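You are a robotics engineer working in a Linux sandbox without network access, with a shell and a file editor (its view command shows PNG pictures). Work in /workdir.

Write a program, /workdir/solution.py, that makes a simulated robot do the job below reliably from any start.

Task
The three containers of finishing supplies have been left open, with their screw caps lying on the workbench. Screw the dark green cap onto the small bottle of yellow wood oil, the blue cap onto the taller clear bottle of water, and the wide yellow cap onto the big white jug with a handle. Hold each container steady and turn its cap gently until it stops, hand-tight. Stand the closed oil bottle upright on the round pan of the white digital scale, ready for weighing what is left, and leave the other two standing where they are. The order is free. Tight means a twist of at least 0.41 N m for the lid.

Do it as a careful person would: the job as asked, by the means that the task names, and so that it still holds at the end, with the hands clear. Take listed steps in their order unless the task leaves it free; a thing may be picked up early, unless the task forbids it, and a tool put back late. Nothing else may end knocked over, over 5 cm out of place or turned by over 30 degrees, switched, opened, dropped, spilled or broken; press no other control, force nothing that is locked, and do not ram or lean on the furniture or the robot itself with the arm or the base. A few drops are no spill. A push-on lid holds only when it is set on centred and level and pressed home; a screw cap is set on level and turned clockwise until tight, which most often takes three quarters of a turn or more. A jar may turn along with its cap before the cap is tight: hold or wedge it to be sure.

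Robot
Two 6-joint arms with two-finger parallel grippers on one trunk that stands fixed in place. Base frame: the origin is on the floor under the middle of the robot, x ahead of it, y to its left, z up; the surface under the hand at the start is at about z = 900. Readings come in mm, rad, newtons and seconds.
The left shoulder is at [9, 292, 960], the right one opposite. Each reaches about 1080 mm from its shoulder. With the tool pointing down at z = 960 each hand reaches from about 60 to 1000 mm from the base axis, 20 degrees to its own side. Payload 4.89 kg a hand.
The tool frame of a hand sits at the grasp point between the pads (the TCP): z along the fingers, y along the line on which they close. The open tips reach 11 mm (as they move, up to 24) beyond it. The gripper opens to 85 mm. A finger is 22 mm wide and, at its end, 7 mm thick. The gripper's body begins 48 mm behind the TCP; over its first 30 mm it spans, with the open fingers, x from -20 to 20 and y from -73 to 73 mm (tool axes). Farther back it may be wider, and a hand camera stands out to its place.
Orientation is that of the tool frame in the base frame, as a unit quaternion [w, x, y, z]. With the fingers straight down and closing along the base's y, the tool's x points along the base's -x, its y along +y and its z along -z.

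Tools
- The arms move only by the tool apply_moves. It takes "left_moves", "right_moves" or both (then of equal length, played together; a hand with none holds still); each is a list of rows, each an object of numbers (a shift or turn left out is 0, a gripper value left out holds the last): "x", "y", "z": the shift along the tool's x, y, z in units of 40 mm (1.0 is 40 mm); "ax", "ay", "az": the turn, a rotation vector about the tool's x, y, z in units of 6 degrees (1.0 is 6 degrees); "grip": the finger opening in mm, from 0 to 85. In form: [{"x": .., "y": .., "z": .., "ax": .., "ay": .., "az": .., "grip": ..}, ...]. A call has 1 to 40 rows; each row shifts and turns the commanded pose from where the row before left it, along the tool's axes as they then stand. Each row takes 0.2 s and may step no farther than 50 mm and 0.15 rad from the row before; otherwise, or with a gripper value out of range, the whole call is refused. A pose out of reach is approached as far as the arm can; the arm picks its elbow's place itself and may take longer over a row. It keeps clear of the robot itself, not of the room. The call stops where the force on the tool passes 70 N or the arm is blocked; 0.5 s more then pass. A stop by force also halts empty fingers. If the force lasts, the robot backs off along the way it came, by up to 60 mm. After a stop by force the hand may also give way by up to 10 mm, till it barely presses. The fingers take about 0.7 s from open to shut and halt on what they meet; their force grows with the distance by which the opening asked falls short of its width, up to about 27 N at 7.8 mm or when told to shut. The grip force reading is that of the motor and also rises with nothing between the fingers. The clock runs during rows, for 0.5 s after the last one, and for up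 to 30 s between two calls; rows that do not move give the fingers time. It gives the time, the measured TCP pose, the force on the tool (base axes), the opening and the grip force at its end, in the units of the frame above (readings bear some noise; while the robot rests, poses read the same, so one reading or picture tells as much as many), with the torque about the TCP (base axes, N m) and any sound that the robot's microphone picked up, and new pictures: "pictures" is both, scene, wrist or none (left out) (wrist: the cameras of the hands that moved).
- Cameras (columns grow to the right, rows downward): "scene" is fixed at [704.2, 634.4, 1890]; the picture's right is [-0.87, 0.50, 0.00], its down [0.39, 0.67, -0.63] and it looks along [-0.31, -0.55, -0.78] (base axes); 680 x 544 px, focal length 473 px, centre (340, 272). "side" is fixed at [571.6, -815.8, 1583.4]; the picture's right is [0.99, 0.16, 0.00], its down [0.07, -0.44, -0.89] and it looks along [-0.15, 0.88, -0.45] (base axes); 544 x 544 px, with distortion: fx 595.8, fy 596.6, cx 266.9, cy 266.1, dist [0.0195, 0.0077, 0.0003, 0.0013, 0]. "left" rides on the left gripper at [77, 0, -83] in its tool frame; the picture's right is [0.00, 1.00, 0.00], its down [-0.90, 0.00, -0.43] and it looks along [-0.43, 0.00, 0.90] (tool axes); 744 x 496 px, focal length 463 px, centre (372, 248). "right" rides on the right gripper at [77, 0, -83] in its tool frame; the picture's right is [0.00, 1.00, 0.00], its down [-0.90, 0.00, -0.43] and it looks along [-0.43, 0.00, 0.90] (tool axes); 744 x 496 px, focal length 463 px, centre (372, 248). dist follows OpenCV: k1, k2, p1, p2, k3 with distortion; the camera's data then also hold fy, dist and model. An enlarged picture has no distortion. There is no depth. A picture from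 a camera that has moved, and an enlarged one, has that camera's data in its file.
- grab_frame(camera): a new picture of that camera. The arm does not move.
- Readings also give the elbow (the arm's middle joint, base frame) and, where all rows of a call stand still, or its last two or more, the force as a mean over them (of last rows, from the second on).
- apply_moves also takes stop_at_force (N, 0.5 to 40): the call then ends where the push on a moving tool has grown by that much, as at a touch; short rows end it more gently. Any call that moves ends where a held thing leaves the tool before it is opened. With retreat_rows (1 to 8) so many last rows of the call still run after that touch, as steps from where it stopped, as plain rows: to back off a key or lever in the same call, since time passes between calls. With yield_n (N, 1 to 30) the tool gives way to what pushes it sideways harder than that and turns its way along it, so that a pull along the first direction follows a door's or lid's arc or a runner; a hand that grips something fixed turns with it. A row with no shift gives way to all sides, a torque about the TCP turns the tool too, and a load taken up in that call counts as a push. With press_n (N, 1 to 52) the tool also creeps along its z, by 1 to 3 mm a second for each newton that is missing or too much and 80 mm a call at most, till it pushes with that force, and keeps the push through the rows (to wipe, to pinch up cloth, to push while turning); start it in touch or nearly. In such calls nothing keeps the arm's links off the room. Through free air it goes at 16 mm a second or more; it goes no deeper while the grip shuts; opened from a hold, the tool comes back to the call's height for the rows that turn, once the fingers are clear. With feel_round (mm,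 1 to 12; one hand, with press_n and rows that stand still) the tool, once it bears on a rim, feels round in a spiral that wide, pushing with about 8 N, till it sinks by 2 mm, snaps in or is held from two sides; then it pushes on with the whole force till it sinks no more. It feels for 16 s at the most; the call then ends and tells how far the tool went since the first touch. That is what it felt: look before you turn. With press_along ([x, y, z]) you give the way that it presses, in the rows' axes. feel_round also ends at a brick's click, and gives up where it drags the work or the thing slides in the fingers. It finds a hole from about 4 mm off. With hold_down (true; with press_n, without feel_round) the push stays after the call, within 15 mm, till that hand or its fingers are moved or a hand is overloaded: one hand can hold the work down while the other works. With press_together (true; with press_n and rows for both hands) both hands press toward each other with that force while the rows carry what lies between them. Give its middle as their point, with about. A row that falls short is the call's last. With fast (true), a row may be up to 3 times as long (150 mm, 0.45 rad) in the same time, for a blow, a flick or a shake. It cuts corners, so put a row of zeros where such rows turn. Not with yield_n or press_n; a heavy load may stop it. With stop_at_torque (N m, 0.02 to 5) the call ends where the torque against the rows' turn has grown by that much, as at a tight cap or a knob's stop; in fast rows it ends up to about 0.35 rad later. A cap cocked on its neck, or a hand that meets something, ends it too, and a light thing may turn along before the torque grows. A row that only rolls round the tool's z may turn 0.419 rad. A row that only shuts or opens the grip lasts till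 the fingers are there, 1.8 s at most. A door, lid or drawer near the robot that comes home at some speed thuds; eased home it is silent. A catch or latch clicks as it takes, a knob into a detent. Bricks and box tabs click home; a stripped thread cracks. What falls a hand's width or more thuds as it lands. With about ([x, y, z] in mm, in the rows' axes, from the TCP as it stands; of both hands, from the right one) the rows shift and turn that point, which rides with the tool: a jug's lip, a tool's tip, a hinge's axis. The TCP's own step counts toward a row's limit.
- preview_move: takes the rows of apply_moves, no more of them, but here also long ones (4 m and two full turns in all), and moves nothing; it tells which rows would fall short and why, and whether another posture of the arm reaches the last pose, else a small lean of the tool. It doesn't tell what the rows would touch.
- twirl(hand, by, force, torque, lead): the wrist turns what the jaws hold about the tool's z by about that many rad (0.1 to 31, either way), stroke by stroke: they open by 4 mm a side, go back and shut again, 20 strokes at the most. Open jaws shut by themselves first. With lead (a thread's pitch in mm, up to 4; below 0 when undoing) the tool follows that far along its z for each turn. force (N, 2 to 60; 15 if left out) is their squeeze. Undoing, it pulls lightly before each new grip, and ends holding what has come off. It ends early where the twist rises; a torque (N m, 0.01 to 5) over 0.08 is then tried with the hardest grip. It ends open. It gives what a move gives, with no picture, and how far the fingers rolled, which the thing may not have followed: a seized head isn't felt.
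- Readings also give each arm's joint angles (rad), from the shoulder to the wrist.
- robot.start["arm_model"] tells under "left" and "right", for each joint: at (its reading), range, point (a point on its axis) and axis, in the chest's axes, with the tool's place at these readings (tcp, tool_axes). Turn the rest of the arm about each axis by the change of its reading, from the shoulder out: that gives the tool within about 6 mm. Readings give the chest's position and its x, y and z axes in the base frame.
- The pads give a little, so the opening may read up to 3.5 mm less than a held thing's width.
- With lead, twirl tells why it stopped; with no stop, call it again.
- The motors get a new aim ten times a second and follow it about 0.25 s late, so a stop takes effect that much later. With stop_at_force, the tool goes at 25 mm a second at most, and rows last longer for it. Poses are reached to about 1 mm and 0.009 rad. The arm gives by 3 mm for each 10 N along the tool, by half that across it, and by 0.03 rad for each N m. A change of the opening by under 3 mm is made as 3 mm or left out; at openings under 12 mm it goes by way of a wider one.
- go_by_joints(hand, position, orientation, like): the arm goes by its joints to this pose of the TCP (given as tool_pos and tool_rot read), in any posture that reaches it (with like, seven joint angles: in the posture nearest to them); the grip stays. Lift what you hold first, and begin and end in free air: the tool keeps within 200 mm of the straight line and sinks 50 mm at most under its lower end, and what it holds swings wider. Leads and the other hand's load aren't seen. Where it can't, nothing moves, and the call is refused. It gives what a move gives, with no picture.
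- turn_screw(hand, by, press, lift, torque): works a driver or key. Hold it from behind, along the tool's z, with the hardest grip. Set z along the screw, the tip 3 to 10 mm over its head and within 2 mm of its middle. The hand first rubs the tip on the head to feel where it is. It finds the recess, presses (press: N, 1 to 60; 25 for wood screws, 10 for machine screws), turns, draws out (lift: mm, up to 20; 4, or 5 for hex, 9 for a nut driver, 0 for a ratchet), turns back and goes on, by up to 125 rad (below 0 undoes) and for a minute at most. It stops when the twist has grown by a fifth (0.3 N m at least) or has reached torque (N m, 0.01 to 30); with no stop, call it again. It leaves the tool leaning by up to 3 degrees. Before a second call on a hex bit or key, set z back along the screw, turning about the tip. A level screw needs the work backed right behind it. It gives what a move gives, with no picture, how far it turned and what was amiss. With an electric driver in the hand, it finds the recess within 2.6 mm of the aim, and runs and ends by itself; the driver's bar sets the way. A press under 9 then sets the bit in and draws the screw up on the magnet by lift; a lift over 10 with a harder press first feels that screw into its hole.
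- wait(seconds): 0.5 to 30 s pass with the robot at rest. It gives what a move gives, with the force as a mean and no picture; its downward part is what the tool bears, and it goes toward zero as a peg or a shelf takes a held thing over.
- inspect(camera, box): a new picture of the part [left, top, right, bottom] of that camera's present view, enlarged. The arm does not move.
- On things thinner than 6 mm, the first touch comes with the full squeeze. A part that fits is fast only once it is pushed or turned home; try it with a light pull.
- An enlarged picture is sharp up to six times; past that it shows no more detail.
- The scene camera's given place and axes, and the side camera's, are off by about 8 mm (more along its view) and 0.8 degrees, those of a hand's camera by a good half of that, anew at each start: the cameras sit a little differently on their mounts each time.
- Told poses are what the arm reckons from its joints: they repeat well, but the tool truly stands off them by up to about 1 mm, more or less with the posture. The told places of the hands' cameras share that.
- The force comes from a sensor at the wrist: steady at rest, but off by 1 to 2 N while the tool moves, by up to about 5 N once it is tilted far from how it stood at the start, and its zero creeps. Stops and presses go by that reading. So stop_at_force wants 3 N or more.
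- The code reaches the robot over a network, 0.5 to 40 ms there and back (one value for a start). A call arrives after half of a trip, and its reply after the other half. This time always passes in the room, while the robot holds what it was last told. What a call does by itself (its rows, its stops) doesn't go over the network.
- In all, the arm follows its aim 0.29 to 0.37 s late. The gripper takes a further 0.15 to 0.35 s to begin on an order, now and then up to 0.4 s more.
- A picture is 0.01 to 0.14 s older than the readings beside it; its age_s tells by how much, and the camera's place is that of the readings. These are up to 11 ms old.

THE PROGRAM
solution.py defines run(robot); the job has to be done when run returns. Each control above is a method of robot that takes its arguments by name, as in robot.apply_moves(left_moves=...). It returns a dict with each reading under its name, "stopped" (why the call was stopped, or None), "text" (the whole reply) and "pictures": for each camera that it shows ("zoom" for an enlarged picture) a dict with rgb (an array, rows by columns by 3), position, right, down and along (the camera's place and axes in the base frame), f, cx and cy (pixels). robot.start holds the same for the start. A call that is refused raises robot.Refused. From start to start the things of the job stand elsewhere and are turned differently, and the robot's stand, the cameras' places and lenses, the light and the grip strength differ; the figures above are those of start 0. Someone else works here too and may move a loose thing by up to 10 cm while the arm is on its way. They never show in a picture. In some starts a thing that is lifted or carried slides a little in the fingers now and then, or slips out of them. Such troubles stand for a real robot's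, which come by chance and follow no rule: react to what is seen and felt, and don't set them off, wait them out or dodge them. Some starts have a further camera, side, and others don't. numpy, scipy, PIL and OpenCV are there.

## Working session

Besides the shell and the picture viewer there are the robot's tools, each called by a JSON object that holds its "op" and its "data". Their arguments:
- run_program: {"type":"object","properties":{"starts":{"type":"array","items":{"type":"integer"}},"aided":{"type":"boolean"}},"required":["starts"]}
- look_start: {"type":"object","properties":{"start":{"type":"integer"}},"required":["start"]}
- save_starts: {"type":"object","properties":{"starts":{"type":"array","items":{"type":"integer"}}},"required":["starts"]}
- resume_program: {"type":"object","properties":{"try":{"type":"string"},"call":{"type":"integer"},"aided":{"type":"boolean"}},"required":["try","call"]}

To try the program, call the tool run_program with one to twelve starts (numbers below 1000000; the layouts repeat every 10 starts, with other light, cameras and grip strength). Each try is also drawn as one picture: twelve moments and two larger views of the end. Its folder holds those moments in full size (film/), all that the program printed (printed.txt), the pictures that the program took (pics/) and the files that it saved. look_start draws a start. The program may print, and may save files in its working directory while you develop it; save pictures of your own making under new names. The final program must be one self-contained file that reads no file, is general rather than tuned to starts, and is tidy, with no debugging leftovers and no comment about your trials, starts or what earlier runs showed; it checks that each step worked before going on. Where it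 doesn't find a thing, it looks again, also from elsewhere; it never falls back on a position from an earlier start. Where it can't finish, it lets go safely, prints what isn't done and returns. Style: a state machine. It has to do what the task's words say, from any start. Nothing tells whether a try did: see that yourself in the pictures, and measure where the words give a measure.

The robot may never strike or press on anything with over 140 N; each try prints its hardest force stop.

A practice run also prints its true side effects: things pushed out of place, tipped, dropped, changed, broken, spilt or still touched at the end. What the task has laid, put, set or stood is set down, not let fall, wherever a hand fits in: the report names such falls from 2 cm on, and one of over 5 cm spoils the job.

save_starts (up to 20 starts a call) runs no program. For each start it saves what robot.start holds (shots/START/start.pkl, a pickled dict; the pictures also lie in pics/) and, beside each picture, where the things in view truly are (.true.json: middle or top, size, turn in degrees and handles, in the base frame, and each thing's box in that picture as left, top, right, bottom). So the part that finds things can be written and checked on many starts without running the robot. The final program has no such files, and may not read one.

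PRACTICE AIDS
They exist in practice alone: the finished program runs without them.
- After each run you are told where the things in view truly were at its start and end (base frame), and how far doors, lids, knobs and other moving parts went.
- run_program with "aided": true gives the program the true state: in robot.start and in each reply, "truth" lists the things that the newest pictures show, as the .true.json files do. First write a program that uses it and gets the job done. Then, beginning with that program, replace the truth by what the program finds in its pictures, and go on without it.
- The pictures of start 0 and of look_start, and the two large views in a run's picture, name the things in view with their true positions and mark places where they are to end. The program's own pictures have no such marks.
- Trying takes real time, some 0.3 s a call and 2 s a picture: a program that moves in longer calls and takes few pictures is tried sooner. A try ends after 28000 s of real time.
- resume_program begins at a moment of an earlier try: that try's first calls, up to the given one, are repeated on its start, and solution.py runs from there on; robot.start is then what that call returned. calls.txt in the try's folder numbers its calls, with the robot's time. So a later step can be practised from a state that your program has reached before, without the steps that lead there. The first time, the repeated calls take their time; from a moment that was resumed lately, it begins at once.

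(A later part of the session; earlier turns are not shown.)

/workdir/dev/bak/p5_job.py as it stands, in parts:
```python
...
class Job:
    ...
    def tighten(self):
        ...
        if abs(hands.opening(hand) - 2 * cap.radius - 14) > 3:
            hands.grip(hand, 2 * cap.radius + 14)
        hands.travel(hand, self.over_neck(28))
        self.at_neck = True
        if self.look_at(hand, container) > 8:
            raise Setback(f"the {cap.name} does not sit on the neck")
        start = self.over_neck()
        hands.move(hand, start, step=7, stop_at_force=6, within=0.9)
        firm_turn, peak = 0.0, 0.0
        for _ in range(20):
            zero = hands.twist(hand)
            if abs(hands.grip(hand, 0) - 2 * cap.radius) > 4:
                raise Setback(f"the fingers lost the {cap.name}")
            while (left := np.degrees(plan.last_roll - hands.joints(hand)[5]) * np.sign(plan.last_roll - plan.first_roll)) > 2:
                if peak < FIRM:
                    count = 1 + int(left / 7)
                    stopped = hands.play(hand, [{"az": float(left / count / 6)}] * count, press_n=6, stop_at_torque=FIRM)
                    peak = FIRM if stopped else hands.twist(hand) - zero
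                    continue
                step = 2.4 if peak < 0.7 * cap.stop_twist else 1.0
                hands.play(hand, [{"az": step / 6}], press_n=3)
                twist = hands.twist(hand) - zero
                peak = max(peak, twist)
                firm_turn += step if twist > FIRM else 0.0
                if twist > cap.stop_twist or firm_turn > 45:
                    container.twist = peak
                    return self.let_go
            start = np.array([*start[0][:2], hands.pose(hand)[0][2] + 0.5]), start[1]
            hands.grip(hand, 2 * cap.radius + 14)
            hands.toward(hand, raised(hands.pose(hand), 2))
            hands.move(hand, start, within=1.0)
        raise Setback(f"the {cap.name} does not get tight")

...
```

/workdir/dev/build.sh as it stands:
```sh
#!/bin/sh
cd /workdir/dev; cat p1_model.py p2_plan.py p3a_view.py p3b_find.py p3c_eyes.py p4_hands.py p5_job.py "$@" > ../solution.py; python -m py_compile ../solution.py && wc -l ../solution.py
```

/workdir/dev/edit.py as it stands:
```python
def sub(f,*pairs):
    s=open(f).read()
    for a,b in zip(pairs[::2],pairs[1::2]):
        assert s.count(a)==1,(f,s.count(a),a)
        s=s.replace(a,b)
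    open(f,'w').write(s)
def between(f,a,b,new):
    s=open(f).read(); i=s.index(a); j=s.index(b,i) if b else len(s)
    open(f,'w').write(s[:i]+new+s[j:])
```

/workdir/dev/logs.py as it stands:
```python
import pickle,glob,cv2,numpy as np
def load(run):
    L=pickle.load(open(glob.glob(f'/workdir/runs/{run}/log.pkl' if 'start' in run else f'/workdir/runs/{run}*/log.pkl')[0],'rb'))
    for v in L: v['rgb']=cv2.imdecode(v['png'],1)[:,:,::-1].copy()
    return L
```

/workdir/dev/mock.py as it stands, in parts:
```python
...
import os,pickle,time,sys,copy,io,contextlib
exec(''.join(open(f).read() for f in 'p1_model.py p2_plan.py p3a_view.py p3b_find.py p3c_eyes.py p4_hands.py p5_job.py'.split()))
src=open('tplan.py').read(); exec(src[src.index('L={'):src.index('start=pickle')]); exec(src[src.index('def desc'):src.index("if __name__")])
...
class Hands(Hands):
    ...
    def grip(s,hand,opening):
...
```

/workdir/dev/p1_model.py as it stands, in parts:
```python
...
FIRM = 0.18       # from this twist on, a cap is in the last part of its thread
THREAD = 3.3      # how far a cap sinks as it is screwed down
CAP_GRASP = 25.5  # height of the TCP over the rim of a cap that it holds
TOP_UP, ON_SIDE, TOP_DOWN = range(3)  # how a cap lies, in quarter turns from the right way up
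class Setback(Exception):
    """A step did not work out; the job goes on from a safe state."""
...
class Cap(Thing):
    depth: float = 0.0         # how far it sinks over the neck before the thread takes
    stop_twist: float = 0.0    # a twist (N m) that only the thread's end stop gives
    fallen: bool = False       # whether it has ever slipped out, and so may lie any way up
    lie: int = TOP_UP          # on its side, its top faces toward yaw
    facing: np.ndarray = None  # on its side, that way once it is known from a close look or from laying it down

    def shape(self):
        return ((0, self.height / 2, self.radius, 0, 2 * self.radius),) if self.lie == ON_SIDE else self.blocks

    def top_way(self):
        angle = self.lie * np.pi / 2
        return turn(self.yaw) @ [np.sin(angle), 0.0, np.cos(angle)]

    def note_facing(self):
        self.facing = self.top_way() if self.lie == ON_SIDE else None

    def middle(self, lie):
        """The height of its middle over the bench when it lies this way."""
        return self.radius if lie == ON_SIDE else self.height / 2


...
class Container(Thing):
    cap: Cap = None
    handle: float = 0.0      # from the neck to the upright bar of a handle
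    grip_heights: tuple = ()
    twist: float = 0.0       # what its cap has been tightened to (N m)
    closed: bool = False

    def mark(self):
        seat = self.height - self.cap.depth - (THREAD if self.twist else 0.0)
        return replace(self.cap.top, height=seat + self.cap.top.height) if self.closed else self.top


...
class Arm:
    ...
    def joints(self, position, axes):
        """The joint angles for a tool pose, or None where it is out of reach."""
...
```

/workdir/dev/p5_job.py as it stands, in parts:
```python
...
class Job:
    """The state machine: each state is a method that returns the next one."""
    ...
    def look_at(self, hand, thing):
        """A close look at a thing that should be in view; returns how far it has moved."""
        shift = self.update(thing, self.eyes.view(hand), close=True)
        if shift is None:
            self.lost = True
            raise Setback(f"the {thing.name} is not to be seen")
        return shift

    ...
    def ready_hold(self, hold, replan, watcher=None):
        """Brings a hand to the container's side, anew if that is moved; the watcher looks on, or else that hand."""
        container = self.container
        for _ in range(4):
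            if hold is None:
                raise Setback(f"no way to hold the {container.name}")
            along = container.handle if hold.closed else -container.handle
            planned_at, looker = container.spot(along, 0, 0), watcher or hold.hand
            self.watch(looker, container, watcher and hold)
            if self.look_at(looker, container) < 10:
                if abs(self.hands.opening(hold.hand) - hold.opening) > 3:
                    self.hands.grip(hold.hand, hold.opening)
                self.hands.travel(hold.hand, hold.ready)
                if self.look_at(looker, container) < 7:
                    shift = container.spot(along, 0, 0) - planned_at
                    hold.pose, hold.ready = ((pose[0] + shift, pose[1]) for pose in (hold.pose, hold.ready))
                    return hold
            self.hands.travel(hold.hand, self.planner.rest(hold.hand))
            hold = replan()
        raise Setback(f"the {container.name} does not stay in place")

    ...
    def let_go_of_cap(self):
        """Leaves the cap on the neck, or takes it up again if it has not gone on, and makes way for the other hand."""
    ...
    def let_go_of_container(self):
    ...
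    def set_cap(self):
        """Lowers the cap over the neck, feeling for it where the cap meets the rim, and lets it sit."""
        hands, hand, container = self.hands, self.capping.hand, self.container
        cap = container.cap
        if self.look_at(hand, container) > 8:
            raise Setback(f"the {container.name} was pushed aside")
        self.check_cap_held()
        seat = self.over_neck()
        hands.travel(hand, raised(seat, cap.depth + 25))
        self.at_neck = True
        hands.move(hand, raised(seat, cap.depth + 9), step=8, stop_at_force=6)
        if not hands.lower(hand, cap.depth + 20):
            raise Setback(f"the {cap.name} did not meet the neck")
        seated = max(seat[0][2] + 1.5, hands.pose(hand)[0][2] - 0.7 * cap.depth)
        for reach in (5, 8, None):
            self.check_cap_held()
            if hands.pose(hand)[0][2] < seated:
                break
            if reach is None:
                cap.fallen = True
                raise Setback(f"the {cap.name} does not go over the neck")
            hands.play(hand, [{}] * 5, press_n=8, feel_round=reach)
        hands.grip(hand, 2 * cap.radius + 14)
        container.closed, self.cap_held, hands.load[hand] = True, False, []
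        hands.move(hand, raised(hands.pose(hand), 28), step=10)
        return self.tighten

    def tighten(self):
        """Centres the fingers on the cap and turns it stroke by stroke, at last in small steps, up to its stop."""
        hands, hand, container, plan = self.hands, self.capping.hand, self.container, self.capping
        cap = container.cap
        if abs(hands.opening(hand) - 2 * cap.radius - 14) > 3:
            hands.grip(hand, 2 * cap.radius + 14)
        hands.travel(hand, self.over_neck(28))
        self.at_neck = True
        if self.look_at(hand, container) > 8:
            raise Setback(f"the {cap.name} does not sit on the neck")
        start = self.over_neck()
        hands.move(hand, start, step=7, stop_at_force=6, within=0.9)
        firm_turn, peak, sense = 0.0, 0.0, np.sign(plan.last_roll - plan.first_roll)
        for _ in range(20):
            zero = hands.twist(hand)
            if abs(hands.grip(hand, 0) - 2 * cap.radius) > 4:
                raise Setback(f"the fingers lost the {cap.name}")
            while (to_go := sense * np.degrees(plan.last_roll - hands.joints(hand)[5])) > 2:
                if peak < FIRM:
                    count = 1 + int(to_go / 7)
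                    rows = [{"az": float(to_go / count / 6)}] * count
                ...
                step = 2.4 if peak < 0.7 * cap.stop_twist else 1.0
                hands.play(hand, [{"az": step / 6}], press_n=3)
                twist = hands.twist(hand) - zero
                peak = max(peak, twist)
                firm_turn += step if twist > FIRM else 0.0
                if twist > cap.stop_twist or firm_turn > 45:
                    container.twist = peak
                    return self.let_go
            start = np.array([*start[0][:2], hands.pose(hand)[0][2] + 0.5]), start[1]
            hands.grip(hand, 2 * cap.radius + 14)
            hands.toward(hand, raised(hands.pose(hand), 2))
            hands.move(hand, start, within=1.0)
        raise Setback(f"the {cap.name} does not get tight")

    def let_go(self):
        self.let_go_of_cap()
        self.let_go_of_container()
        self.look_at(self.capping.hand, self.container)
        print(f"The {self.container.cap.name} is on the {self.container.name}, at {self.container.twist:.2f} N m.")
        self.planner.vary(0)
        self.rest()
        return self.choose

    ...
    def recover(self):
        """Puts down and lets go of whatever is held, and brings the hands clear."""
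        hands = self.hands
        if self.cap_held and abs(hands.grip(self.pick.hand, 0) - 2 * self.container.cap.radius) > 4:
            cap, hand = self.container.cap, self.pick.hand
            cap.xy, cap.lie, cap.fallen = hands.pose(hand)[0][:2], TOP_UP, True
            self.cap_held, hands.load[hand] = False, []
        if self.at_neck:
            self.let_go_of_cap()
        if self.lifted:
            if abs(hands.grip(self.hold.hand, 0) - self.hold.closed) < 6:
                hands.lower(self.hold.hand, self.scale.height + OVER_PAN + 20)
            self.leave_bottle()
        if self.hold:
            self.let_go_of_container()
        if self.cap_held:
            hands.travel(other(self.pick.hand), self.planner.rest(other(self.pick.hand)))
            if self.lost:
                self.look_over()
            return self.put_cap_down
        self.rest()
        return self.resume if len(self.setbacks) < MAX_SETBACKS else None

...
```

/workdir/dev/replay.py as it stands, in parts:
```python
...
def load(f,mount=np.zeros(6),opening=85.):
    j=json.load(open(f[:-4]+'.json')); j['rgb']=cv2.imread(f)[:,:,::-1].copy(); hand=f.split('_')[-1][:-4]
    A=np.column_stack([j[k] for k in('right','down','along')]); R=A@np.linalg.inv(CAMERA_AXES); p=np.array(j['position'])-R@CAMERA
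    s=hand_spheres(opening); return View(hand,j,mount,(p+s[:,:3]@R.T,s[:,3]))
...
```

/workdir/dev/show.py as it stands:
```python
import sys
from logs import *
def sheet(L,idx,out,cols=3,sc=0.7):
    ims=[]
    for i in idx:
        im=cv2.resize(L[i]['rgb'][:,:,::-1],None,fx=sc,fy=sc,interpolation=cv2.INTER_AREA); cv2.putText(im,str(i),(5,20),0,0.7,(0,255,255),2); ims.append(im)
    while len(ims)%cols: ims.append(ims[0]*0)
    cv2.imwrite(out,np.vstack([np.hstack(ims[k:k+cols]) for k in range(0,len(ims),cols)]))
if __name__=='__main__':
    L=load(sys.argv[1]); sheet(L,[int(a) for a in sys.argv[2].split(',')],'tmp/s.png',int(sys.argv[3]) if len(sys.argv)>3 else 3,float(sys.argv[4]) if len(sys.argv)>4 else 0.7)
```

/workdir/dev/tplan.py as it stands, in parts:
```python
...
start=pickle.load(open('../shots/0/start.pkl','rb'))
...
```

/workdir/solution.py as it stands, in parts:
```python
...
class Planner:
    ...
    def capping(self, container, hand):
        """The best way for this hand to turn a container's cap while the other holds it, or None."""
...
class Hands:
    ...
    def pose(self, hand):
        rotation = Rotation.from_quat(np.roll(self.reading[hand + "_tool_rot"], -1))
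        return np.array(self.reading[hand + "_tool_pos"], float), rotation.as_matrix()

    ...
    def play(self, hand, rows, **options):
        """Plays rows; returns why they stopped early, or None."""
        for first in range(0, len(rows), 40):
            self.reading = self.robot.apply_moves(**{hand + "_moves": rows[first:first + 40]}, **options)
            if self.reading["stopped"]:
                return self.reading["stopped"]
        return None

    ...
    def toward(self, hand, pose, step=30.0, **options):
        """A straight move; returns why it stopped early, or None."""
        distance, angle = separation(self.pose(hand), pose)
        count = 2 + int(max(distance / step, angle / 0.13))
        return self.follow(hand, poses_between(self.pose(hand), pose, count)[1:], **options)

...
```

{"op": "run_program", "data": {"starts": [83,75,112,114,116,117,118,119], "aided": true}}

```text
start 83: the program ran to its end; ended at 685 s after 482 calls; force stops 0; side effects: none; picture: runs/030_start83/film.png
truly, at the start (base frame, mm): bottle of wood oil middle [612.0, 231.0, 974.0], turned 119.0 degrees; bottle of clean water middle [399.0, 132.0, 994.0], turned -70.0 degrees; deionised water jug middle [521.0, -404.0, 1034.0], turned -168.0 degrees; scale pan top [882.0, 291.0, 937.0], turned -90.0 degrees; lid middle [400.0, -200.0, 911.0], turned -90.0 degrees; lid middle [430.0, 270.0, 908.0], turned -90.0 degrees; lid middle [400.0, 50.0, 908.0], turned -90.0 degrees
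truly, at the end (base frame, mm): bottle of wood oil middle [882.0, 291.0, 1012.0], turned 91.0 degrees; bottle of clean water middle [399.0, 132.0, 994.0], turned -70.0 degrees; deionised water jug middle [521.0, -404.0, 1034.0], turned -169.0 degrees; scale pan top [882.0, 291.0, 937.0], turned -90.0 degrees; lid middle [521.0, -404.0, 1160.0], turned 30.0 degrees; lid middle [399.0, 132.0, 1083.0], turned 142.0 degrees
truly, parts that move: blue scale tare button slides from 0 (shut) to 2 (open) mm: -0 at the start, -0 to -0 on the way, -0 at the end; pink scale power button slides from 0 (shut) to 2 (open) mm: -0 at the start, -0 to -0 on the way, -0 at the end
shifted dark green cap [ 8. 74.]
The dark green cap is on the oil bottle, at 0.70 N m.
shifted oil bottle [-24. -93.]
shifted blue cap [-49.   4.]
The blue cap is on the water bottle, at 0.68 N m.
shifted jug [-58.  50.]
Setback in steady_container: the jug is not to be seen
The yellow cap is on the jug, at 1.09 N m.
Done: all three caps are tight and the oil bottle stands on the scale.
cpu 31 s, real 872 s, 65 pictures, 417 moves, clock 685

start 75: the program ran to its end; ended at 931 s after 623 calls; force stops 0; side effects: none; picture: runs/030_start75/film.png
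truly, at the start (base frame, mm): bottle of wood oil middle [614.0, 328.0, 974.0], turned -3.0 degrees; bottle of clean water middle [565.0, 103.0, 994.0], turned 38.0 degrees; deionised water jug middle [527.0, -344.0, 1034.0], turned -22.0 degrees; scale pan top [881.0, 342.0, 937.0], turned -90.0 degrees; lid middle [400.0, -150.0, 911.0], turned -90.0 degrees
truly, at the end (base frame, mm): bottle of wood oil middle [880.0, 342.0, 1012.0], turned -146.0 degrees; bottle of clean water middle [565.0, 102.0, 994.0], turned 36.0 degrees; deionised water jug middle [527.0, -344.0, 1034.0], turned -22.0 degrees; scale pan top [881.0, 342.0, 937.0], turned -90.0 degrees; lid middle [527.0, -344.0, 1160.0], turned -22.0 degrees; lid middle [565.0, 102.0, 1083.0], turned 18.0 degrees
truly, parts that move: blue scale tare button slides from 0 (shut) to 2 (open) mm: -0 at the start, -0 to -0 on the way, -0 at the end; pink scale power button slides from 0 (shut) to 2 (open) mm: -0 at the start, -0 to -0 on the way, -0 at the end
shifted oil bottle [-89.   6.]
Setback in steady_container: the oil bottle is not to be seen
The dark green cap is on the oil bottle, at 0.63 N m.
shifted oil bottle [ -5. -53.]
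shifted water bottle [-72.   1.]
Setback in steady_container: the water bottle is not to be seen
The blue cap is on the water bottle, at 0.61 N m.
shifted jug [-35.  21.]
Setback in steady_container: the jug is not to be seen
The yellow cap is on the jug, at 0.94 N m.
Done: all three caps are tight and the oil bottle stands on the scale.
cpu 43 s, real 1146 s, 81 pictures, 542 moves, clock 931

start 112: the program ran to its end; ended at 676 s after 446 calls; force stops 0; side effects: none; picture: runs/030_start112/film.png
truly, at the start (base frame, mm): bottle of wood oil middle [540.0, 230.0, 974.0], turned -98.0 degrees; bottle of clean water middle [668.0, 22.0, 994.0], turned 43.0 degrees; deionised water jug middle [663.0, -377.0, 1034.0], turned 51.0 degrees; scale pan top [831.0, 292.0, 937.0], turned -90.0 degrees; lid middle [350.0, -200.0, 911.0], turned -90.0 degrees
truly, at the end (base frame, mm): bottle of wood oil middle [832.0, 291.0, 1012.0], turned 132.0 degrees; bottle of clean water middle [667.0, 22.0, 994.0], turned 43.0 degrees; deionised water jug middle [663.0, -377.0, 1034.0], turned 51.0 degrees; scale pan top [831.0, 292.0, 937.0], turned -90.0 degrees; lid middle [663.0, -377.0, 1160.0], turned 37.0 degrees
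truly, parts that move: pink scale power button slides from 0 (shut) to 2 (open) mm: -0 at the start, -0 to -0 on the way, -0 at the end; blue scale tare button slides from 0 (shut) to 2 (open) mm: -0 at the start, -0 to -0 on the way, -0 at the end
shifted oil bottle [13. 76.]
The dark green cap is on the oil bottle, at 0.78 N m.
shifted oil bottle [-61. -11.]
shifted blue cap [-58.  30.]
Setback in fetch_cap: the blue cap is not to be seen
The blue cap is on the water bottle, at 0.65 N m.
shifted jug [-17.  41.]
The yellow cap is on the jug, at 0.97 N m.
Done: all three caps are tight and the oil bottle stands on the scale.
cpu 30 s, real 904 s, 61 pictures, 385 moves, clock 676

start 114: the program ran to its end; ended at 722 s after 464 calls; force stops 0; side effects: none; picture: runs/030_start114/film.png
truly, at the start (base frame, mm): bottle of wood oil middle [423.0, 120.0, 974.0], turned -78.0 degrees; bottle of clean water middle [504.0, -68.0, 994.0], turned -20.0 degrees; deionised water jug middle [467.0, -396.0, 1034.0], turned -104.0 degrees; scale pan top [832.0, 291.0, 937.0], turned -90.0 degrees; lid middle [350.0, -200.0, 911.0], turned -90.0 degrees; lid middle [350.0, 50.0, 908.0], turned -90.0 degrees; lid middle [380.0, 270.0, 908.0], turned -90.0 degrees
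truly, at the end (base frame, mm): bottle of wood oil middle [833.0, 293.0, 1012.0], turned -167.0 degrees; bottle of clean water middle [504.0, -67.0, 994.0], turned -24.0 degrees; deionised water jug middle [466.0, -396.0, 1034.0], turned -104.0 degrees; scale pan top [832.0, 291.0, 937.0], turned -90.0 degrees; lid middle [466.0, -396.0, 1160.0], turned 29.0 degrees; lid middle [504.0, -67.0, 1083.0], turned 21.0 degrees
truly, parts that move: blue scale tare button slides from 0 (shut) to 2 (open) mm: -0 at the start, -0 to -0 on the way, -0 at the end; pink scale power button slides from 0 (shut) to 2 (open) mm: -0 at the start, -0 to -0 on the way, -0 at the end
shifted dark green cap [-67.  -7.]
Setback in fetch_cap: the dark green cap is not to be seen
The dark green cap is on the oil bottle, at 0.60 N m.
shifted oil bottle [ 24. -73.]
Setback in take_bottle: the oil bottle is not to be seen
shifted blue cap [46.  8.]
The blue cap is on the water bottle, at 0.63 N m.
shifted yellow cap [-49. -18.]
The yellow cap is on the jug, at 0.98 N m.
Done: all three caps are tight and the oil bottle stands on the scale.
cpu 34 s, real 968 s, 61 pictures, 403 moves, clock 722

start 116: the program ran to its end; ended at 830 s after 545 calls; force stops 0; side effects: none; picture: runs/030_start116/film.png
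truly, at the start (base frame, mm): bottle of wood oil middle [590.0, 164.0, 974.0], turned -17.0 degrees; bottle of clean water middle [626.0, -103.0, 994.0], turned -174.0 degrees; deionised water jug middle [565.0, -378.0, 1034.0], turned -166.0 degrees; scale pan top [882.0, 341.0, 937.0], turned -90.0 degrees; lid middle [400.0, -150.0, 911.0], turned -90.0 degrees
truly, at the end (base frame, mm): bottle of wood oil middle [881.0, 342.0, 1012.0], turned 69.0 degrees; bottle of clean water middle [626.0, -103.0, 994.0], turned -174.0 degrees; deionised water jug middle [565.0, -379.0, 1034.0], turned -166.0 degrees; scale pan top [882.0, 341.0, 937.0], turned -90.0 degrees; lid middle [565.0, -379.0, 1160.0], turned 36.0 degrees
truly, parts that move: blue scale tare button slides from 0 (shut) to 2 (open) mm: -0 at the start, -0 to -0 on the way, -0 at the end; pink scale power button slides from 0 (shut) to 2 (open) mm: -0 at the start, -0 to -0 on the way, -0 at the end
shifted dark green cap [-34. -67.]
The dark green cap is on the oil bottle, at 0.60 N m.
shifted oil bottle [43. 50.]
Setback in take_bottle: the oil bottle is not to be seen
shifted blue cap [38. 34.]
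The blue cap is on the water bottle, at 0.62 N m.
shifted jug [42. 59.]
Setback in set_cap: the yellow cap did not meet the neck
The yellow cap is on the jug, at 0.93 N m.
Done: all three caps are tight and the oil bottle stands on the scale.
cpu 35 s, real 1114 s, 68 pictures, 477 moves, clock 830

start 117: the program ran to its end; ended at 724 s after 512 calls; force stops 0; side effects: none; picture: runs/030_start117/film.png
truly, at the start (base frame, mm): bottle of wood oil middle [610.0, 127.0, 974.0], turned 16.0 degrees; bottle of clean water middle [534.0, -153.0, 994.0], turned 102.0 degrees; deionised water jug middle [501.0, -361.0, 1034.0], turned 58.0 degrees; scale pan top [782.0, 291.0, 937.0], turned -90.0 degrees; lid middle [300.0, 50.0, 908.0], turned -90.0 degrees; lid middle [300.0, -200.0, 911.0], turned -90.0 degrees; lid middle [330.0, 270.0, 908.0], turned -90.0 degrees
truly, at the end (base frame, mm): bottle of wood oil middle [783.0, 292.0, 1012.0], turned 105.0 degrees; bottle of clean water middle [534.0, -152.0, 994.0], turned 101.0 degrees; deionised water jug middle [501.0, -361.0, 1034.0], turned 56.0 degrees; scale pan top [782.0, 291.0, 937.0], turned -90.0 degrees; lid middle [501.0, -361.0, 1160.0], turned 50.0 degrees; lid middle [534.0, -152.0, 1083.0], turned 51.0 degrees
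truly, parts that move: blue scale tare button slides from 0 (shut) to 2 (open) mm: -0 at the start, -0 to -0 on the way, -0 at the end; pink scale power button slides from 0 (shut) to 2 (open) mm: -0 at the start, -0 to -0 on the way, -0 at the end
shifted dark green cap [ 28. -38.]
The dark green cap is on the oil bottle, at 0.63 N m.
shifted oil bottle [-11. -78.]
shifted water bottle [ 68. -28.]
Setback in steady_container: the water bottle is not to be seen
The blue cap is on the water bottle, at 0.63 N m.
shifted jug [-57. -27.]
Setback in steady_container: the jug is not to be seen
The yellow cap is on the jug, at 0.94 N m.
Done: all three caps are tight and the oil bottle stands on the scale.
cpu 32 s, real 939 s, 65 pictures, 447 moves, clock 724

start 118: the program ran to its end; ended at 668 s after 443 calls; force stops 0; side effects: none; picture: runs/030_start118/film.png
truly, at the start (base frame, mm): bottle of wood oil middle [496.0, 68.0, 974.0], turned 57.0 degrees; bottle of clean water middle [605.0, 85.0, 994.0], turned 135.0 degrees; deionised water jug middle [580.0, -242.0, 1034.0], turned 113.0 degrees; scale pan top [832.0, 291.0, 937.0], turned -90.0 degrees; lid middle [350.0, -200.0, 911.0], turned -90.0 degrees
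truly, at the end (base frame, mm): bottle of wood oil middle [837.0, 290.0, 1012.0], turned 78.0 degrees; bottle of clean water middle [607.0, 83.0, 994.0], turned 135.0 degrees; deionised water jug middle [579.0, -242.0, 1034.0], turned 110.0 degrees; scale pan top [832.0, 291.0, 937.0], turned -90.0 degrees; lid middle [579.0, -242.0, 1160.0], turned 48.0 degrees
truly, parts that move: blue scale tare button slides from 0 (shut) to 2 (open) mm: -0 at the start, -0 to -0 on the way, -0 at the end; pink scale power button slides from 0 (shut) to 2 (open) mm: -0 at the start, -0 to -0 on the way, -0 at the end
shifted dark green cap [-17.  31.]
The dark green cap is on the oil bottle, at 0.79 N m.
shifted oil bottle [20. 31.]
Setback in take_bottle: the oil bottle is not to be seen
shifted blue cap [-27.  27.]
The blue cap is on the water bottle, at 0.62 N m.
shifted yellow cap [39.  3.]
The yellow cap is on the jug, at 0.93 N m.
Done: all three caps are tight and the oil bottle stands on the scale.
cpu 32 s, real 946 s, 56 pictures, 387 moves, clock 668

start 119: the program ran to its end; ended at 706 s after 457 calls; force stops 0; side effects: none; picture: runs/030_start119/film.png
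truly, at the start (base frame, mm): bottle of wood oil middle [633.0, 139.0, 974.0], turned -169.0 degrees; bottle of clean water middle [462.0, -38.0, 994.0], turned -40.0 degrees; deionised water jug middle [539.0, -267.0, 1034.0], turned -102.0 degrees; scale pan top [882.0, 291.0, 937.0], turned -90.0 degrees; lid middle [400.0, -200.0, 911.0], turned -90.0 degrees; lid middle [400.0, 50.0, 908.0], turned -90.0 degrees; lid middle [430.0, 270.0, 908.0], turned -90.0 degrees
truly, at the end (base frame, mm): bottle of wood oil middle [880.0, 292.0, 1012.0], turned -79.0 degrees; bottle of clean water middle [462.0, -38.0, 994.0], turned -41.0 degrees; deionised water jug middle [539.0, -269.0, 1034.0], turned -101.0 degrees; scale pan top [882.0, 291.0, 937.0], turned -90.0 degrees; lid middle [539.0, -269.0, 1160.0], turned 47.0 degrees; lid middle [462.0, -38.0, 1083.0], turned -16.0 degrees
truly, parts that move: blue scale tare button slides from 0 (shut) to 2 (open) mm: -0 at the start, -0 to -0 on the way, -0 at the end; pink scale power button slides from 0 (shut) to 2 (open) mm: -0 at the start, -0 to -0 on the way, -0 at the end
shifted oil bottle [-43.  11.]
The dark green cap is on the oil bottle, at 0.69 N m.
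shifted oil bottle [ 3. 76.]
shifted blue cap [ 7. 45.]
The blue cap is on the water bottle, at 0.79 N m.
shifted jug [35. 18.]
Setback in steady_container: the jug is not to be seen
The yellow cap is on the jug, at 1.17 N m.
Done: all three caps are tight and the oil bottle stands on the scale.
cpu 31 s, real 896 s, 60 pictures, 397 moves, clock 706
```

```bash
cd /workdir/dev; python - <<'E'
import pickle,numpy as np
log=pickle.load(open('../runs/030_start116/log.pkl','rb'))
for i,e in enumerate(log):
    if e['container']=='jug' and 'look_over' not in e['where']:
        print(i,round(e['clock']),e['hand'][0],e['where'][2:5],{n:r and (r[0].round(1).tolist(),round(np.degrees(r[1]))) for n,r in e.get('found',{}).items()},[t['middle'] for t in e['truth'] if 'jug' in t.get('name','')][:1] if e['truth'] else '')
E
awk '$1>560 && $1<680' ../runs/030_start116/trace.txt | grep -n "set_cap\|take_hold\|recover" | cut -c1-190 | head -24
```

```text
29:614.3 l move<take_hold<steady_container n1 p[441.4, -361.9, 1102.7] q6 0.222 F[-1.5, 2.6, 1.9] T-0.3 w46.2/0.2  
30:615.2 l move<take_hold<steady_container n1 p[442.5, -362.4, 1102.7] q6 0.222 F[-1.4, 2.8, 1.9] T-0.33 w46.2/0.1  
31:618.3 l move<take_hold<steady_container n12 p[491.4, -390.6, 1082.5] q6 0.206 F[-1.3, 2.6, 1.6] T-0.31 w46.2/0.1  
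32:620.3 l grip<take_hold<steady_container n1 p[491.0, -390.9, 1082.5] q6 0.202 F[-1.0, 2.8, 1.6] T-0.35 w24.1/22.9  
33:621.9 r travel<set_cap n4 p[565.0, -378.8, 1238.4] q6 -1.051 F[0.3, 0.3, 0.1] T0.01 w46.2/21.1  
34:622.9 r move<travel<set_cap n1 p[563.6, -379.4, 1238.3] q6 -1.051 F[0.3, 0.5, 0.0] T0.02 w46.2/20.9  
35:623.8 r move<travel<set_cap n1 p[564.8, -378.9, 1218.6] q6 -1.038 F[0.6, -0.1, 0.0] T0.01 w46.2/21.4  
36:625.1 r move<set_cap n3 p[565.3, -378.8, 1202.2] q6 -1.051 F[0.5, -0.3, 0.1] T0.01 w46.2/21.5  
37:628.9 r lower<set_cap n15 p[565.6, -379.0, 1166.3] q6 -1.051 F[0.4, -0.3, -0.1] T0.02 w46.2/20.9  
38:629.8 r grip<recover n1 p[565.6, -379.0, 1166.2] q6 -1.051 F[0.4, -0.3, -0.1] T0.02 w46.2/21.1  
39:631.1 r move<let_go_of_cap<recover n3 p[565.6, -379.1, 1201.5] q6 -1.051 F[-0.6, -0.2, -0.6] T0.0 w46.2/21.3  
40:632.5 r move<travel<watch<let_go_of_cap<recover n3 p[565.7, -379.1, 1241.5] q6 -1.051 F[0.5, -0.3, -0.5] T0.01 w46.2/21.3  
41:633.6 r travel<watch<let_go_of_cap<recover n2 p[576.7, -357.0, 1250.2] q6 -1.183 F[0.0, -0.4, -0.1] T0.02 w46.2/21.0  
42:634.5 r move<travel<watch<let_go_of_cap<recover n1 p[576.7, -357.4, 1249.8] q6 -1.19 F[0.0, -0.6, -0.4] T-0.01 w46.2/21.3  
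43:636.0 l grip<let_go_of_container<recover n1 p[491.0, -390.9, 1082.5] q6 0.201 F[-1.6, 3.0, 1.7] T-0.33 w45.6/0.2  
44:638.2 l move<let_go_of_container<recover n7 p[442.5, -362.2, 1102.9] q6 0.22 F[-1.0, 2.2, 1.8] T-0.3 w45.6/0.0  
45:641.0 l travel<recover n10 p[434.7, -98.7, 1156.8] q6 0.012 F[0.3, 0.3, 0.7] T-0.09 w45.6/0.1  
46:645.3 l travel<recover n18 p[329.7, 328.3, 1351.6] q6 -0.162 F[0.7, -0.7, 0.3] T-0.02 w45.6/0.0  
47:646.2 l move<travel<recover n1 p[330.4, 331.0, 1349.9] q6 -0.171 F[0.2, -0.9, 0.0] T-0.02 w45.6/0.1  Traceback (most recent call last):
  File "<stdin>", line 5, in <module>
KeyError: 'middle'
```

```bash
cd /workdir/dev; grep "set_cap" ../runs/030_start116/trace.txt | tail -9 | cut -c1-170; echo; for d in ../runs/028_* ../runs/029_* ../runs/030_* ../runs/023_*; do grep "lower<set_cap" $d/trace.txt | awk '{gsub(/[]\[,p]/,"",$7); printf "%s/%s ", $7, ($0 ~ /stopped/)?"t":"NO"}'; echo -n "| "; done | fold -w 200; echo; grep "fetch_cap" ../runs/030_start116/trace.txt | tail -22 | cut -c1-150 | grep -v travel; python show.py 030_start116 $(python - <<'E'
import pickle
log=pickle.load(open('../runs/030_start116/log.pkl','rb'))
print(','.join(str(i) for i,e in enumerate(log) if e['container']=='jug' and ('set_cap' in e['where'] or 'ready_hold' in e['where'])))
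E
) 4 0.43
```

```text
625.1 r move<set_cap n3 p[565.3, -378.8, 1202.2] q6 -1.051 F[0.5, -0.3, 0.1] T0.01 w46.2/21.5  
628.9 r lower<set_cap n15 p[565.6, -379.0, 1166.3] q6 -1.051 F[0.4, -0.3, -0.1] T0.02 w46.2/20.9  
722.1 r travel<set_cap n4 p[563.9, -379.3, 1238.1] q6 -1.049 F[0.4, 0.4, 0.5] T0.0 w47.3/22.8  
723.0 r move<travel<set_cap n1 p[565.0, -378.4, 1239.1] q6 -1.044 F[0.1, -0.1, -0.3] T0.0 w47.3/22.6  
724.1 r move<travel<set_cap n2 p[564.2, -380.0, 1218.2] q6 -1.051 F[0.3, 0.2, -0.1] T0.01 w47.3/22.2  
725.4 r move<set_cap n2 p[564.4, -379.9, 1202.6] q6 -1.049 F[0.0, 0.0, 0.2] T0.02 w47.3/23.0  
728.4 r lower<set_cap n15 p[564.8, -379.0, 1178.1] q6 -1.047 F[0.5, -0.2, 0.3] T-0.01 w47.3/22.6 stopped in row 12 (right hand): the force on the tool changed by as much 
729.7 r grip<set_cap n1 p[564.8, -379.0, 1178.1] q6 -1.047 F[0.2, -0.4, 0.0] T-0.01 w61.9/0.0  
731.0 r move<set_cap n3 p[564.6, -378.9, 1205.6] q6 -1.047 F[-0.2, -0.1, -0.3] T-0.02 w61.9/0.0  

1064.1/t 1103.9/t 1189.9/t | 1063.7/t 1111.4/t 1178.0/t | 1063.8/t 1113.6/t 1193.9/t | 1063.7/t 1113.2/t 1177.7/t | 1104.1/t 1193.0/t | 1073.3/t 1113.7/t 1177.7/t | 1073.9/t 1101.2/t 1190.9/t | 1063.5
/t 1113.2/t 1192.8/t | 1063.9/t 1104.1/t 1194.1/t | 1073.4/t 1113.0/t 1193.7/t | 1061.9/t 1104.0/t 1166.3/NO 1178.1/t | 1073.0/t 1104.0/t 1178.3/t | 1063.7/t 1113.8/t 1193.4/t | 1073.3/t 1103.7/t 1194
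.0/t | 1073.1/t 1104.7/t 1177.6/t | 1063.9/t 1103.8/t 1178.0/t | 1063.1/t 1112.8/t 1186.9/t | 1064.1/t 1113.3/t 1178.4/t | 1074.0/t 1113.2/t 1193.2/t | 1063.5/t 1113.7/t 1193.3/t | 1073.7/t 1111.6/t 1
103.5/t 1193.3/t | 1063.9/t 1103.6/t 1176.1/t | 1062.3/t 1111.7/t 1193.8/t | 1072.8/t 1112.7/t 1177.4/t | 1073.8/t 1113.2/t 1193.0/t | 1073.8/t 1104.0/t 1178.6/t | 1064.4/t 1113.8/t 1187.4/t | 1063.8/
t 1113.1/t 1193.5/t | 
421.0 r grip<fetch_cap n1 p[329.8, -330.3, 1350.0] q6 -0.166 F[0.3, 0.1, -0.6] T0.0 w52.4/0.0  
429.5 r move<fetch_cap n4 p[400.3, 99.4, 953.5] q6 -0.01 F[-0.1, 0.0, 0.0] T0.0 w52.4/0.1  
431.5 r move<fetch_cap n6 p[400.2, 98.5, 925.6] q6 -0.012 F[0.2, 0.1, -0.1] T0.01 w52.4/0.1  
433.5 r grip<fetch_cap n1 p[400.1, 98.5, 925.5] q6 -0.012 F[0.2, -0.4, -0.3] T0.01 w33.3/22.7  
435.4 r move<fetch_cap n6 p[399.9, 98.4, 999.9] q6 -0.014 F[0.3, -0.5, -0.5] T0.01 w33.3/22.8  
579.1 r grip<fetch_cap n1 p[329.9, -330.0, 1350.4] q6 -0.159 F[0.4, 0.0, 0.0] T0.0 w66.3/0.2  
585.5 r move<fetch_cap n3 p[400.5, -150.2, 959.6] q6 0.098 F[0.1, -0.2, 0.2] T0.01 w66.3/0.0  
587.7 r move<fetch_cap n7 p[401.0, -151.0, 925.2] q6 0.082 F[0.2, 0.2, 0.2] T-0.01 w66.3/0.0  
589.9 r grip<fetch_cap n1 p[400.9, -151.0, 925.1] q6 0.082 F[0.2, 0.0, 0.3] T0.0 w47.3/22.7  
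591.6 r move<fetch_cap n5 p[400.5, -150.8, 999.8] q6 0.082 F[0.1, -0.5, -0.4] T-0.02 w47.3/22.8  
685.1 r grip<fetch_cap n1 p[330.0, -329.8, 1349.7] q6 -0.157 F[0.2, -0.1, -0.2] T0.02 w66.3/0.1  
691.8 r move<fetch_cap n3 p[490.2, -200.9, 959.3] q6 -0.072 F[-0.2, -0.2, 0.1] T0.03 w66.3/0.1  
694.1 r move<fetch_cap n7 p[489.8, -201.0, 925.8] q6 -0.068 F[0.3, -0.2, -0.1] T0.01 w66.3/0.1  
696.1 r grip<fetch_cap n1 p[489.8, -201.0, 925.8] q6 -0.066 F[0.5, -0.3, -0.1] T0.01 w47.3/22.7  
698.0 r move<fetch_cap n6 p[489.5, -200.9, 1000.5] q6 -0.066 F[-0.2, -0.1, -0.9] T0.0 w47.3/22.0  
```

View /workdir/dev/tmp/s.png

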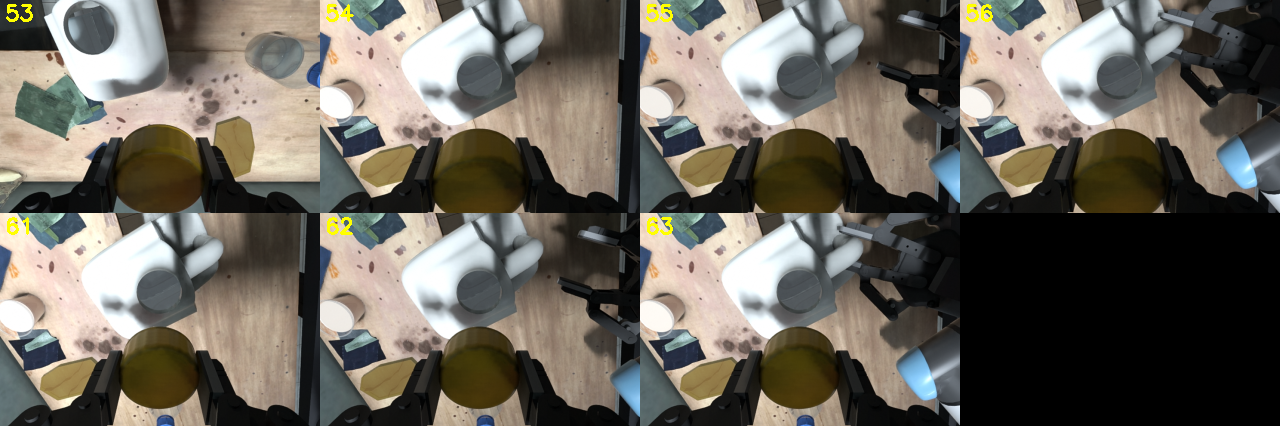

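```bash
cd /workdir/dev; cat > turns.py <<'E'
import glob,re,numpy as np
res={0:[],1:[],2:[]}
for f in sorted(glob.glob('../runs/0[23]*/trace.txt')):
    cur=None; lastq={}
    for l in open(f):
        m=re.match(r'([\d.]+) (.) (\S+) n(\d+) p\[(.*?)\] q6 (\S+) F\[(.*?)\] T(\S+) w([\d.]+)',l)
        if not m: continue
        h,where,q,z=m[2],m[3],float(m[6]),float(m[5].split(',')[2])
        if where=='tighten':
            if cur is None: cur=dict(turn=0,z0=z,f=f[8:-10])
            cur['turn']+=abs(np.degrees(q-lastq[h])); cur['z']=z
        elif 'tighten' not in where and cur:
            res[0 if cur['z']<1085 else 1 if cur['z']<1140 else 2].append(cur); cur=None
        lastq[h]=q
for k,R in res.items():
    t=np.array([r['turn'] for r in R]); z=np.array([r['z'] for r in R])
    print(k,len(R),'turn',np.percentile(t,[0,5,25,50,75,100]).round(),'z end',np.percentile(z,[0,5,50,95,100]).round(1),[(r['f'],round(r['turn'])) for r in sorted(R,key=lambda r:r['turn'])[:2]])
E
python turns.py; grep "tighten" ../runs/030_start116/trace.txt | sed -n 5,45p | awk '{print $3,$7,$9,$12,$13,$14,$15}' | sed 's/<tighten//' | tr '\n' ';' | fold -w 200
```

```text
0 55 turn [270. 272. 272. 273. 275. 297.] z end [1061.1 1061.5 1063.6 1065.8 1066. ] [('026_start91', 270), ('030_start114', 271)]
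1 55 turn [271. 272. 274. 276. 278. 292.] z end [1101.  1102.  1104.1 1105.8 1107.2] [('024_start78', 271), ('028_start103', 272)]
2 56 turn [268. 271. 272. 274. 280. 303.] z end [1174.5 1174.7 1176.2 1177.9 1179.1] [('030_start119', 268), ('023_start73', 270)]
grip 1062.8] 0.518 0.2] T0.02 w48.3/0.1 ;tighten 1061.8] 0.518 0.3] T0.02 w48.3/0.0 ;move 1063.5] -0.518 -0.5] T0.01 w48.3/0.1 ;grip 1063.6] -0.52 0.1] T0.01 w33.3/22.6 ;tighten 1062.8] 0.522 5.9] T0.
03 w33.3/22.7 ;grip 1062.8] 0.522 0.3] T-0.01 w49.0/0.0 ;tighten 1062.0] 0.522 -0.1] T0.01 w48.3/0.0 ;move 1062.3] -0.52 -0.1] T-0.01 w49.0/0.0 ;move 1063.0] -0.518 0.1] T-0.01 w49.0/0.0 ;grip 1063.2]
 -0.524 -0.1] T-0.01 w33.7/22.7 ;tighten 1062.6] 0.522 5.3] T0.03 w33.7/22.6 ;grip 1062.7] 0.522 -0.4] T0.0 w49.0/0.0 ;tighten 1061.8] 0.522 -0.3] T0.0 w49.0/0.1 ;move 1062.3] -0.52 -0.5] T0.02 w49.0/
0.0 ;grip 1062.3] -0.52 -0.1] T0.0 w32.6/23.1 ;tighten 1061.7] 0.517 4.8] T0.02 w32.6/22.7 ;grip 1061.7] 0.517 -0.2] T0.0 w48.3/0.0 ;tighten 1060.7] 0.517 -0.4] T0.0 w48.3/0.0 ;move 1061.9] -0.522 0.0
] T-0.01 w48.3/0.1 ;grip 1062.0] -0.522 0.5] T0.0 w33.3/22.9 ;tighten 1061.8] -0.276 0.8] T-0.23 w33.3/22.4 stopped;tighten 1061.8] -0.258 2.3] T0.24 w33.3/23.0 ;tighten 1061.8] -0.215 2.8] T0.28 w33.
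3/23.0 ;tighten 1061.7] -0.18 4.3] T0.31 w33.3/22.8 ;tighten 1061.7] -0.138 2.6] T0.37 w33.3/22.9 ;tighten 1061.7] -0.098 2.5] T0.42 w33.3/22.9 ;tighten 1061.7] -0.08 2.9] T0.42 w33.3/22.7 ;tighten 10
61.6] -0.059 4.9] T0.46 w33.3/22.7 ;tighten 1061.6] -0.047 3.2] T0.47 w33.3/22.8 ;tighten 1061.6] -0.023 3.1] T0.41 w33.3/22.4 ;tighten 1061.6] -0.009 3.6] T0.41 w33.3/23.2 ;tighten 1061.6] 0.007 3.1]
 T0.43 w33.3/22.6 ;tighten 1061.6] 0.028 3.2] T0.44 w32.6/22.9 ;tighten 1061.6] 0.042 2.8] T0.46 w32.6/22.7 ;tighten 1061.5] 0.061 3.0] T0.47 w32.6/23.1 ;tighten 1061.5] 0.077 2.8] T0.46 w32.6/23.1 ;t
ighten 1061.5] 0.099 2.5] T0.47 w32.6/22.6 ;tighten 1061.5] 0.112 2.8] T0.46 w32.6/22.7 ;tighten 1061.5] 0.133 2.7] T0.46 w32.6/22.7 ;tighten 1061.5] 0.143 2.8] T0.49 w32.6/22.5 ;tighten 1061.5] 0.162
 2.7] T0.51 w32.6/22.4 ;
```

```bash
cd /workdir/dev; export OMP_NUM_THREADS=1 OPENBLAS_NUM_THREADS=1; python - <<'E'
from edit import *
sub('p1_model.py','''THREAD = 3.3 ''','''LEAST_TURN = 150  # degrees; a cap that gets firm sooner is cocked
THREAD = 3.3 ''',
'''    twist: float = 0.0       # what its cap has been tightened to (N m)
    closed: bool = False
''','''    closed: bool = False     # whether its cap is on the neck
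    turned: float = 0.0      # how far that has been turned there (degrees)
    twist: float = 0.0       # and what it has been tightened to (N m)
''')
sub('p5_job.py','''        container.closed, self.cap_held, hands.load[hand] = True, False, []
''','''        container.closed, container.turned = True, 0.0
        self.cap_held, hands.load[hand] = False, []
''',
'''                cap.fallen = True
                raise Setback(f"the {cap.name} does not go''','''                raise Setback(f"the {cap.name} does not go''',
'''        if self.cap_held and abs(hands.grip(self.pick.hand, 0) - 2 * self.container.cap.radius) > 4:
            cap, hand = self.container.cap, self.pick.hand
            cap.xy, cap.lie, cap.fallen = hands.pose(hand)[0][:2], TOP_UP, True
            self.cap_held, hands.load[hand] = False, []
''','''        if self.cap_held:
            cap, hand = self.container.cap, self.pick.hand
            cap.fallen = True
            if abs(hands.grip(hand, 0) - 2 * cap.radius) > 4:
                cap.xy, cap.lie = hands.pose(hand)[0][:2], TOP_UP
                self.cap_held, hands.load[hand] = False, []
''')
sub('p1_model.py',"# whether it has ever slipped out, and so may lie any way up","# whether it may have slipped or slid, and so may lie any way up")
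between('p5_job.py','''        firm_turn, peak, sense =''','''            start = np.array([*start[0][:2]''','''        firm_turn, peak = 0.0, 0.0
        for _ in range(20):
            zero = hands.twist(hand)
            if abs(hands.grip(hand, 0) - 2 * cap.radius) > 4:
                raise Setback(f"the fingers lost the {cap.name}")
            while self.stroke_left() > 2:
                if peak < FIRM:
                    stopped = self.turn_cap(self.stroke_left(), press_n=6, stop_at_torque=FIRM)
                    peak = FIRM if stopped else hands.twist(hand) - zero
                    continue
                step = 2.4 if peak < 0.7 * cap.stop_twist else 1.0
                self.turn_cap(step, press_n=3)
                twist = hands.twist(hand) - zero
                peak = max(peak, twist)
                firm_turn += step if twist > FIRM else 0.0
                if firm_turn and container.turned < LEAST_TURN:
                    hands.toward(hand, (hands.pose(hand)[0], start[1]))
                    raise Setback(f"the {cap.name} binds too soon")
                if twist > cap.stop_twist or firm_turn > 45:
                    container.twist = peak
                    return self.let_go
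''')
sub('p5_job.py','''    def tighten(self):
''','''    def stroke_left(self):
        """How many degrees the turning wrist has still to go in its stroke."""
        plan = self.capping
        sense = np.sign(plan.last_roll - plan.first_roll)
        return sense * np.degrees(plan.last_roll - self.hands.joints(plan.hand)[5])

    def turn_cap(self, angle, **options):
        """Turns the cap clockwise by up to so many degrees; returns why it stopped early, or None."""
        before, count = self.stroke_left(), 1 + int(angle / 7)
        stopped = self.hands.play(self.capping.hand, [{"az": float(angle / count / 6)}] * count, **options)
        self.container.turned += before - self.stroke_left()
        return stopped

    def tighten(self):
''','''        hands, hand, container, plan = self.hands, self.capping.hand, self.container, self.capping
        cap = container.cap
        if abs(hands.opening''','''        hands, hand, container = self.hands, self.capping.hand, self.container
        cap = container.cap
        if abs(hands.opening''',
'''        print(f"The {self.container.cap.name} is on the {self.container.name}, at {self.container.twist:.2f} N m.")
''','''        print(f"The {container.cap.name} is on the {container.name}: "
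              f"turned by {container.turned:.0f} degrees, to {container.twist:.2f} N m.")
''','''        self.let_go_of_cap()
        self.let_go_of_container()
        self.look_at(self.capping.hand, self.container)
''','''        container = self.container
        self.let_go_of_cap()
        self.let_go_of_container()
        self.look_at(self.capping.hand, container)
''')
E
cat > bind.py <<'E'

# ---- development only: take each cap for cocked once
_rec = Job.recover
LEAST_TURN = 400
def _set_cap(self, _f=Job.set_cap):
    global LEAST_TURN
    LEAST_TURN = 400
    return _f(self)
_set_cap.__name__ = 'set_cap'
def _recover(self):
    global LEAST_TURN
    print('   turned', round(self.container.turned)); LEAST_TURN = 150
    return _rec(self)
Job.recover, Job.set_cap = _recover, _set_cap
E
timeout 300 python mock.py 0 0 4 2>&1 | tail -3 | cut -c1-200; ./build.sh; awk '{ if (length($0)>120) print NR": "$0 }' ../solution.py; sed -n '/    def stroke_left/,/    def take_bottle/p' ../solution.py; ./build.sh dbg.py bind.py
```

```text
4 of 4
1744 ../solution.py
    def stroke_left(self):
        """How many degrees the turning wrist has still to go in its stroke."""
        plan = self.capping
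        sense = np.sign(plan.last_roll - plan.first_roll)
        return sense * np.degrees(plan.last_roll - self.hands.joints(plan.hand)[5])

    def turn_cap(self, angle, **options):
        """Turns the cap clockwise by up to so many degrees; returns why it stopped early, or None."""
        before, count = self.stroke_left(), 1 + int(angle / 7)
        stopped = self.hands.play(self.capping.hand, [{"az": float(angle / count / 6)}] * count, **options)
        self.container.turned += before - self.stroke_left()
        return stopped

    def tighten(self):
        """Centres the fingers on the cap and turns it stroke by stroke, at last in small steps, up to its stop."""
        hands, hand, container = self.hands, self.capping.hand, self.container
        cap = container.cap
        if abs(hands.opening(hand) - 2 * cap.radius - 14) > 3:
            hands.grip(hand, 2 * cap.radius + 14)
        hands.travel(hand, self.over_neck(28))
        self.at_neck = True
        if self.look_at(hand, container) > 8:
            raise Setback(f"the {cap.name} does not sit on the neck")
        start = self.over_neck()
        hands.move(hand, start, step=7, stop_at_force=6, within=0.9)
        firm_turn, peak = 0.0, 0.0
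        for _ in range(20):
            zero = hands.twist(hand)
            if abs(hands.grip(hand, 0) - 2 * cap.radius) > 4:
                raise Setback(f"the fingers lost the {cap.name}")
            while self.stroke_left() > 2:
                if peak < FIRM:
                    stopped = self.turn_cap(self.stroke_left(), press_n=6, stop_at_torque=FIRM)
                    peak = FIRM if stopped else hands.twist(hand) - zero
                    continue
                step = 2.4 if peak < 0.7 * cap.stop_twist else 1.0
                self.turn_cap(step, press_n=3)
                twist = hands.twist(hand) - zero
                peak = max(peak, twist)
                firm_turn += step if twist > FIRM else 0.0
                if firm_turn and container.turned < LEAST_TURN:
                    hands.toward(hand, (hands.pose(hand)[0], start[1]))
                    raise Setback(f"the {cap.name} binds too soon")
                if twist > cap.stop_twist or firm_turn > 45:
                    container.twist = peak
                    return self.let_go
            start = np.array([*start[0][:2], hands.pose(hand)[0][2] + 0.5]), start[1]
            hands.grip(hand, 2 * cap.radius + 14)
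            hands.toward(hand, raised(hands.pose(hand), 2))
            hands.move(hand, start, within=1.0)
        raise Setback(f"the {cap.name} does not get tight")

    def let_go(self):
        container = self.container
        self.let_go_of_cap()
        self.let_go_of_container()
        self.look_at(self.capping.hand, container)
        print(f"The {container.cap.name} is on the {container.name}: "
              f"turned by {container.turned:.0f} degrees, to {container.twist:.2f} N m.")
        self.planner.vary(0)
        self.rest()
        return self.choose

    def take_bottle(self):
1809 ../solution.py
```

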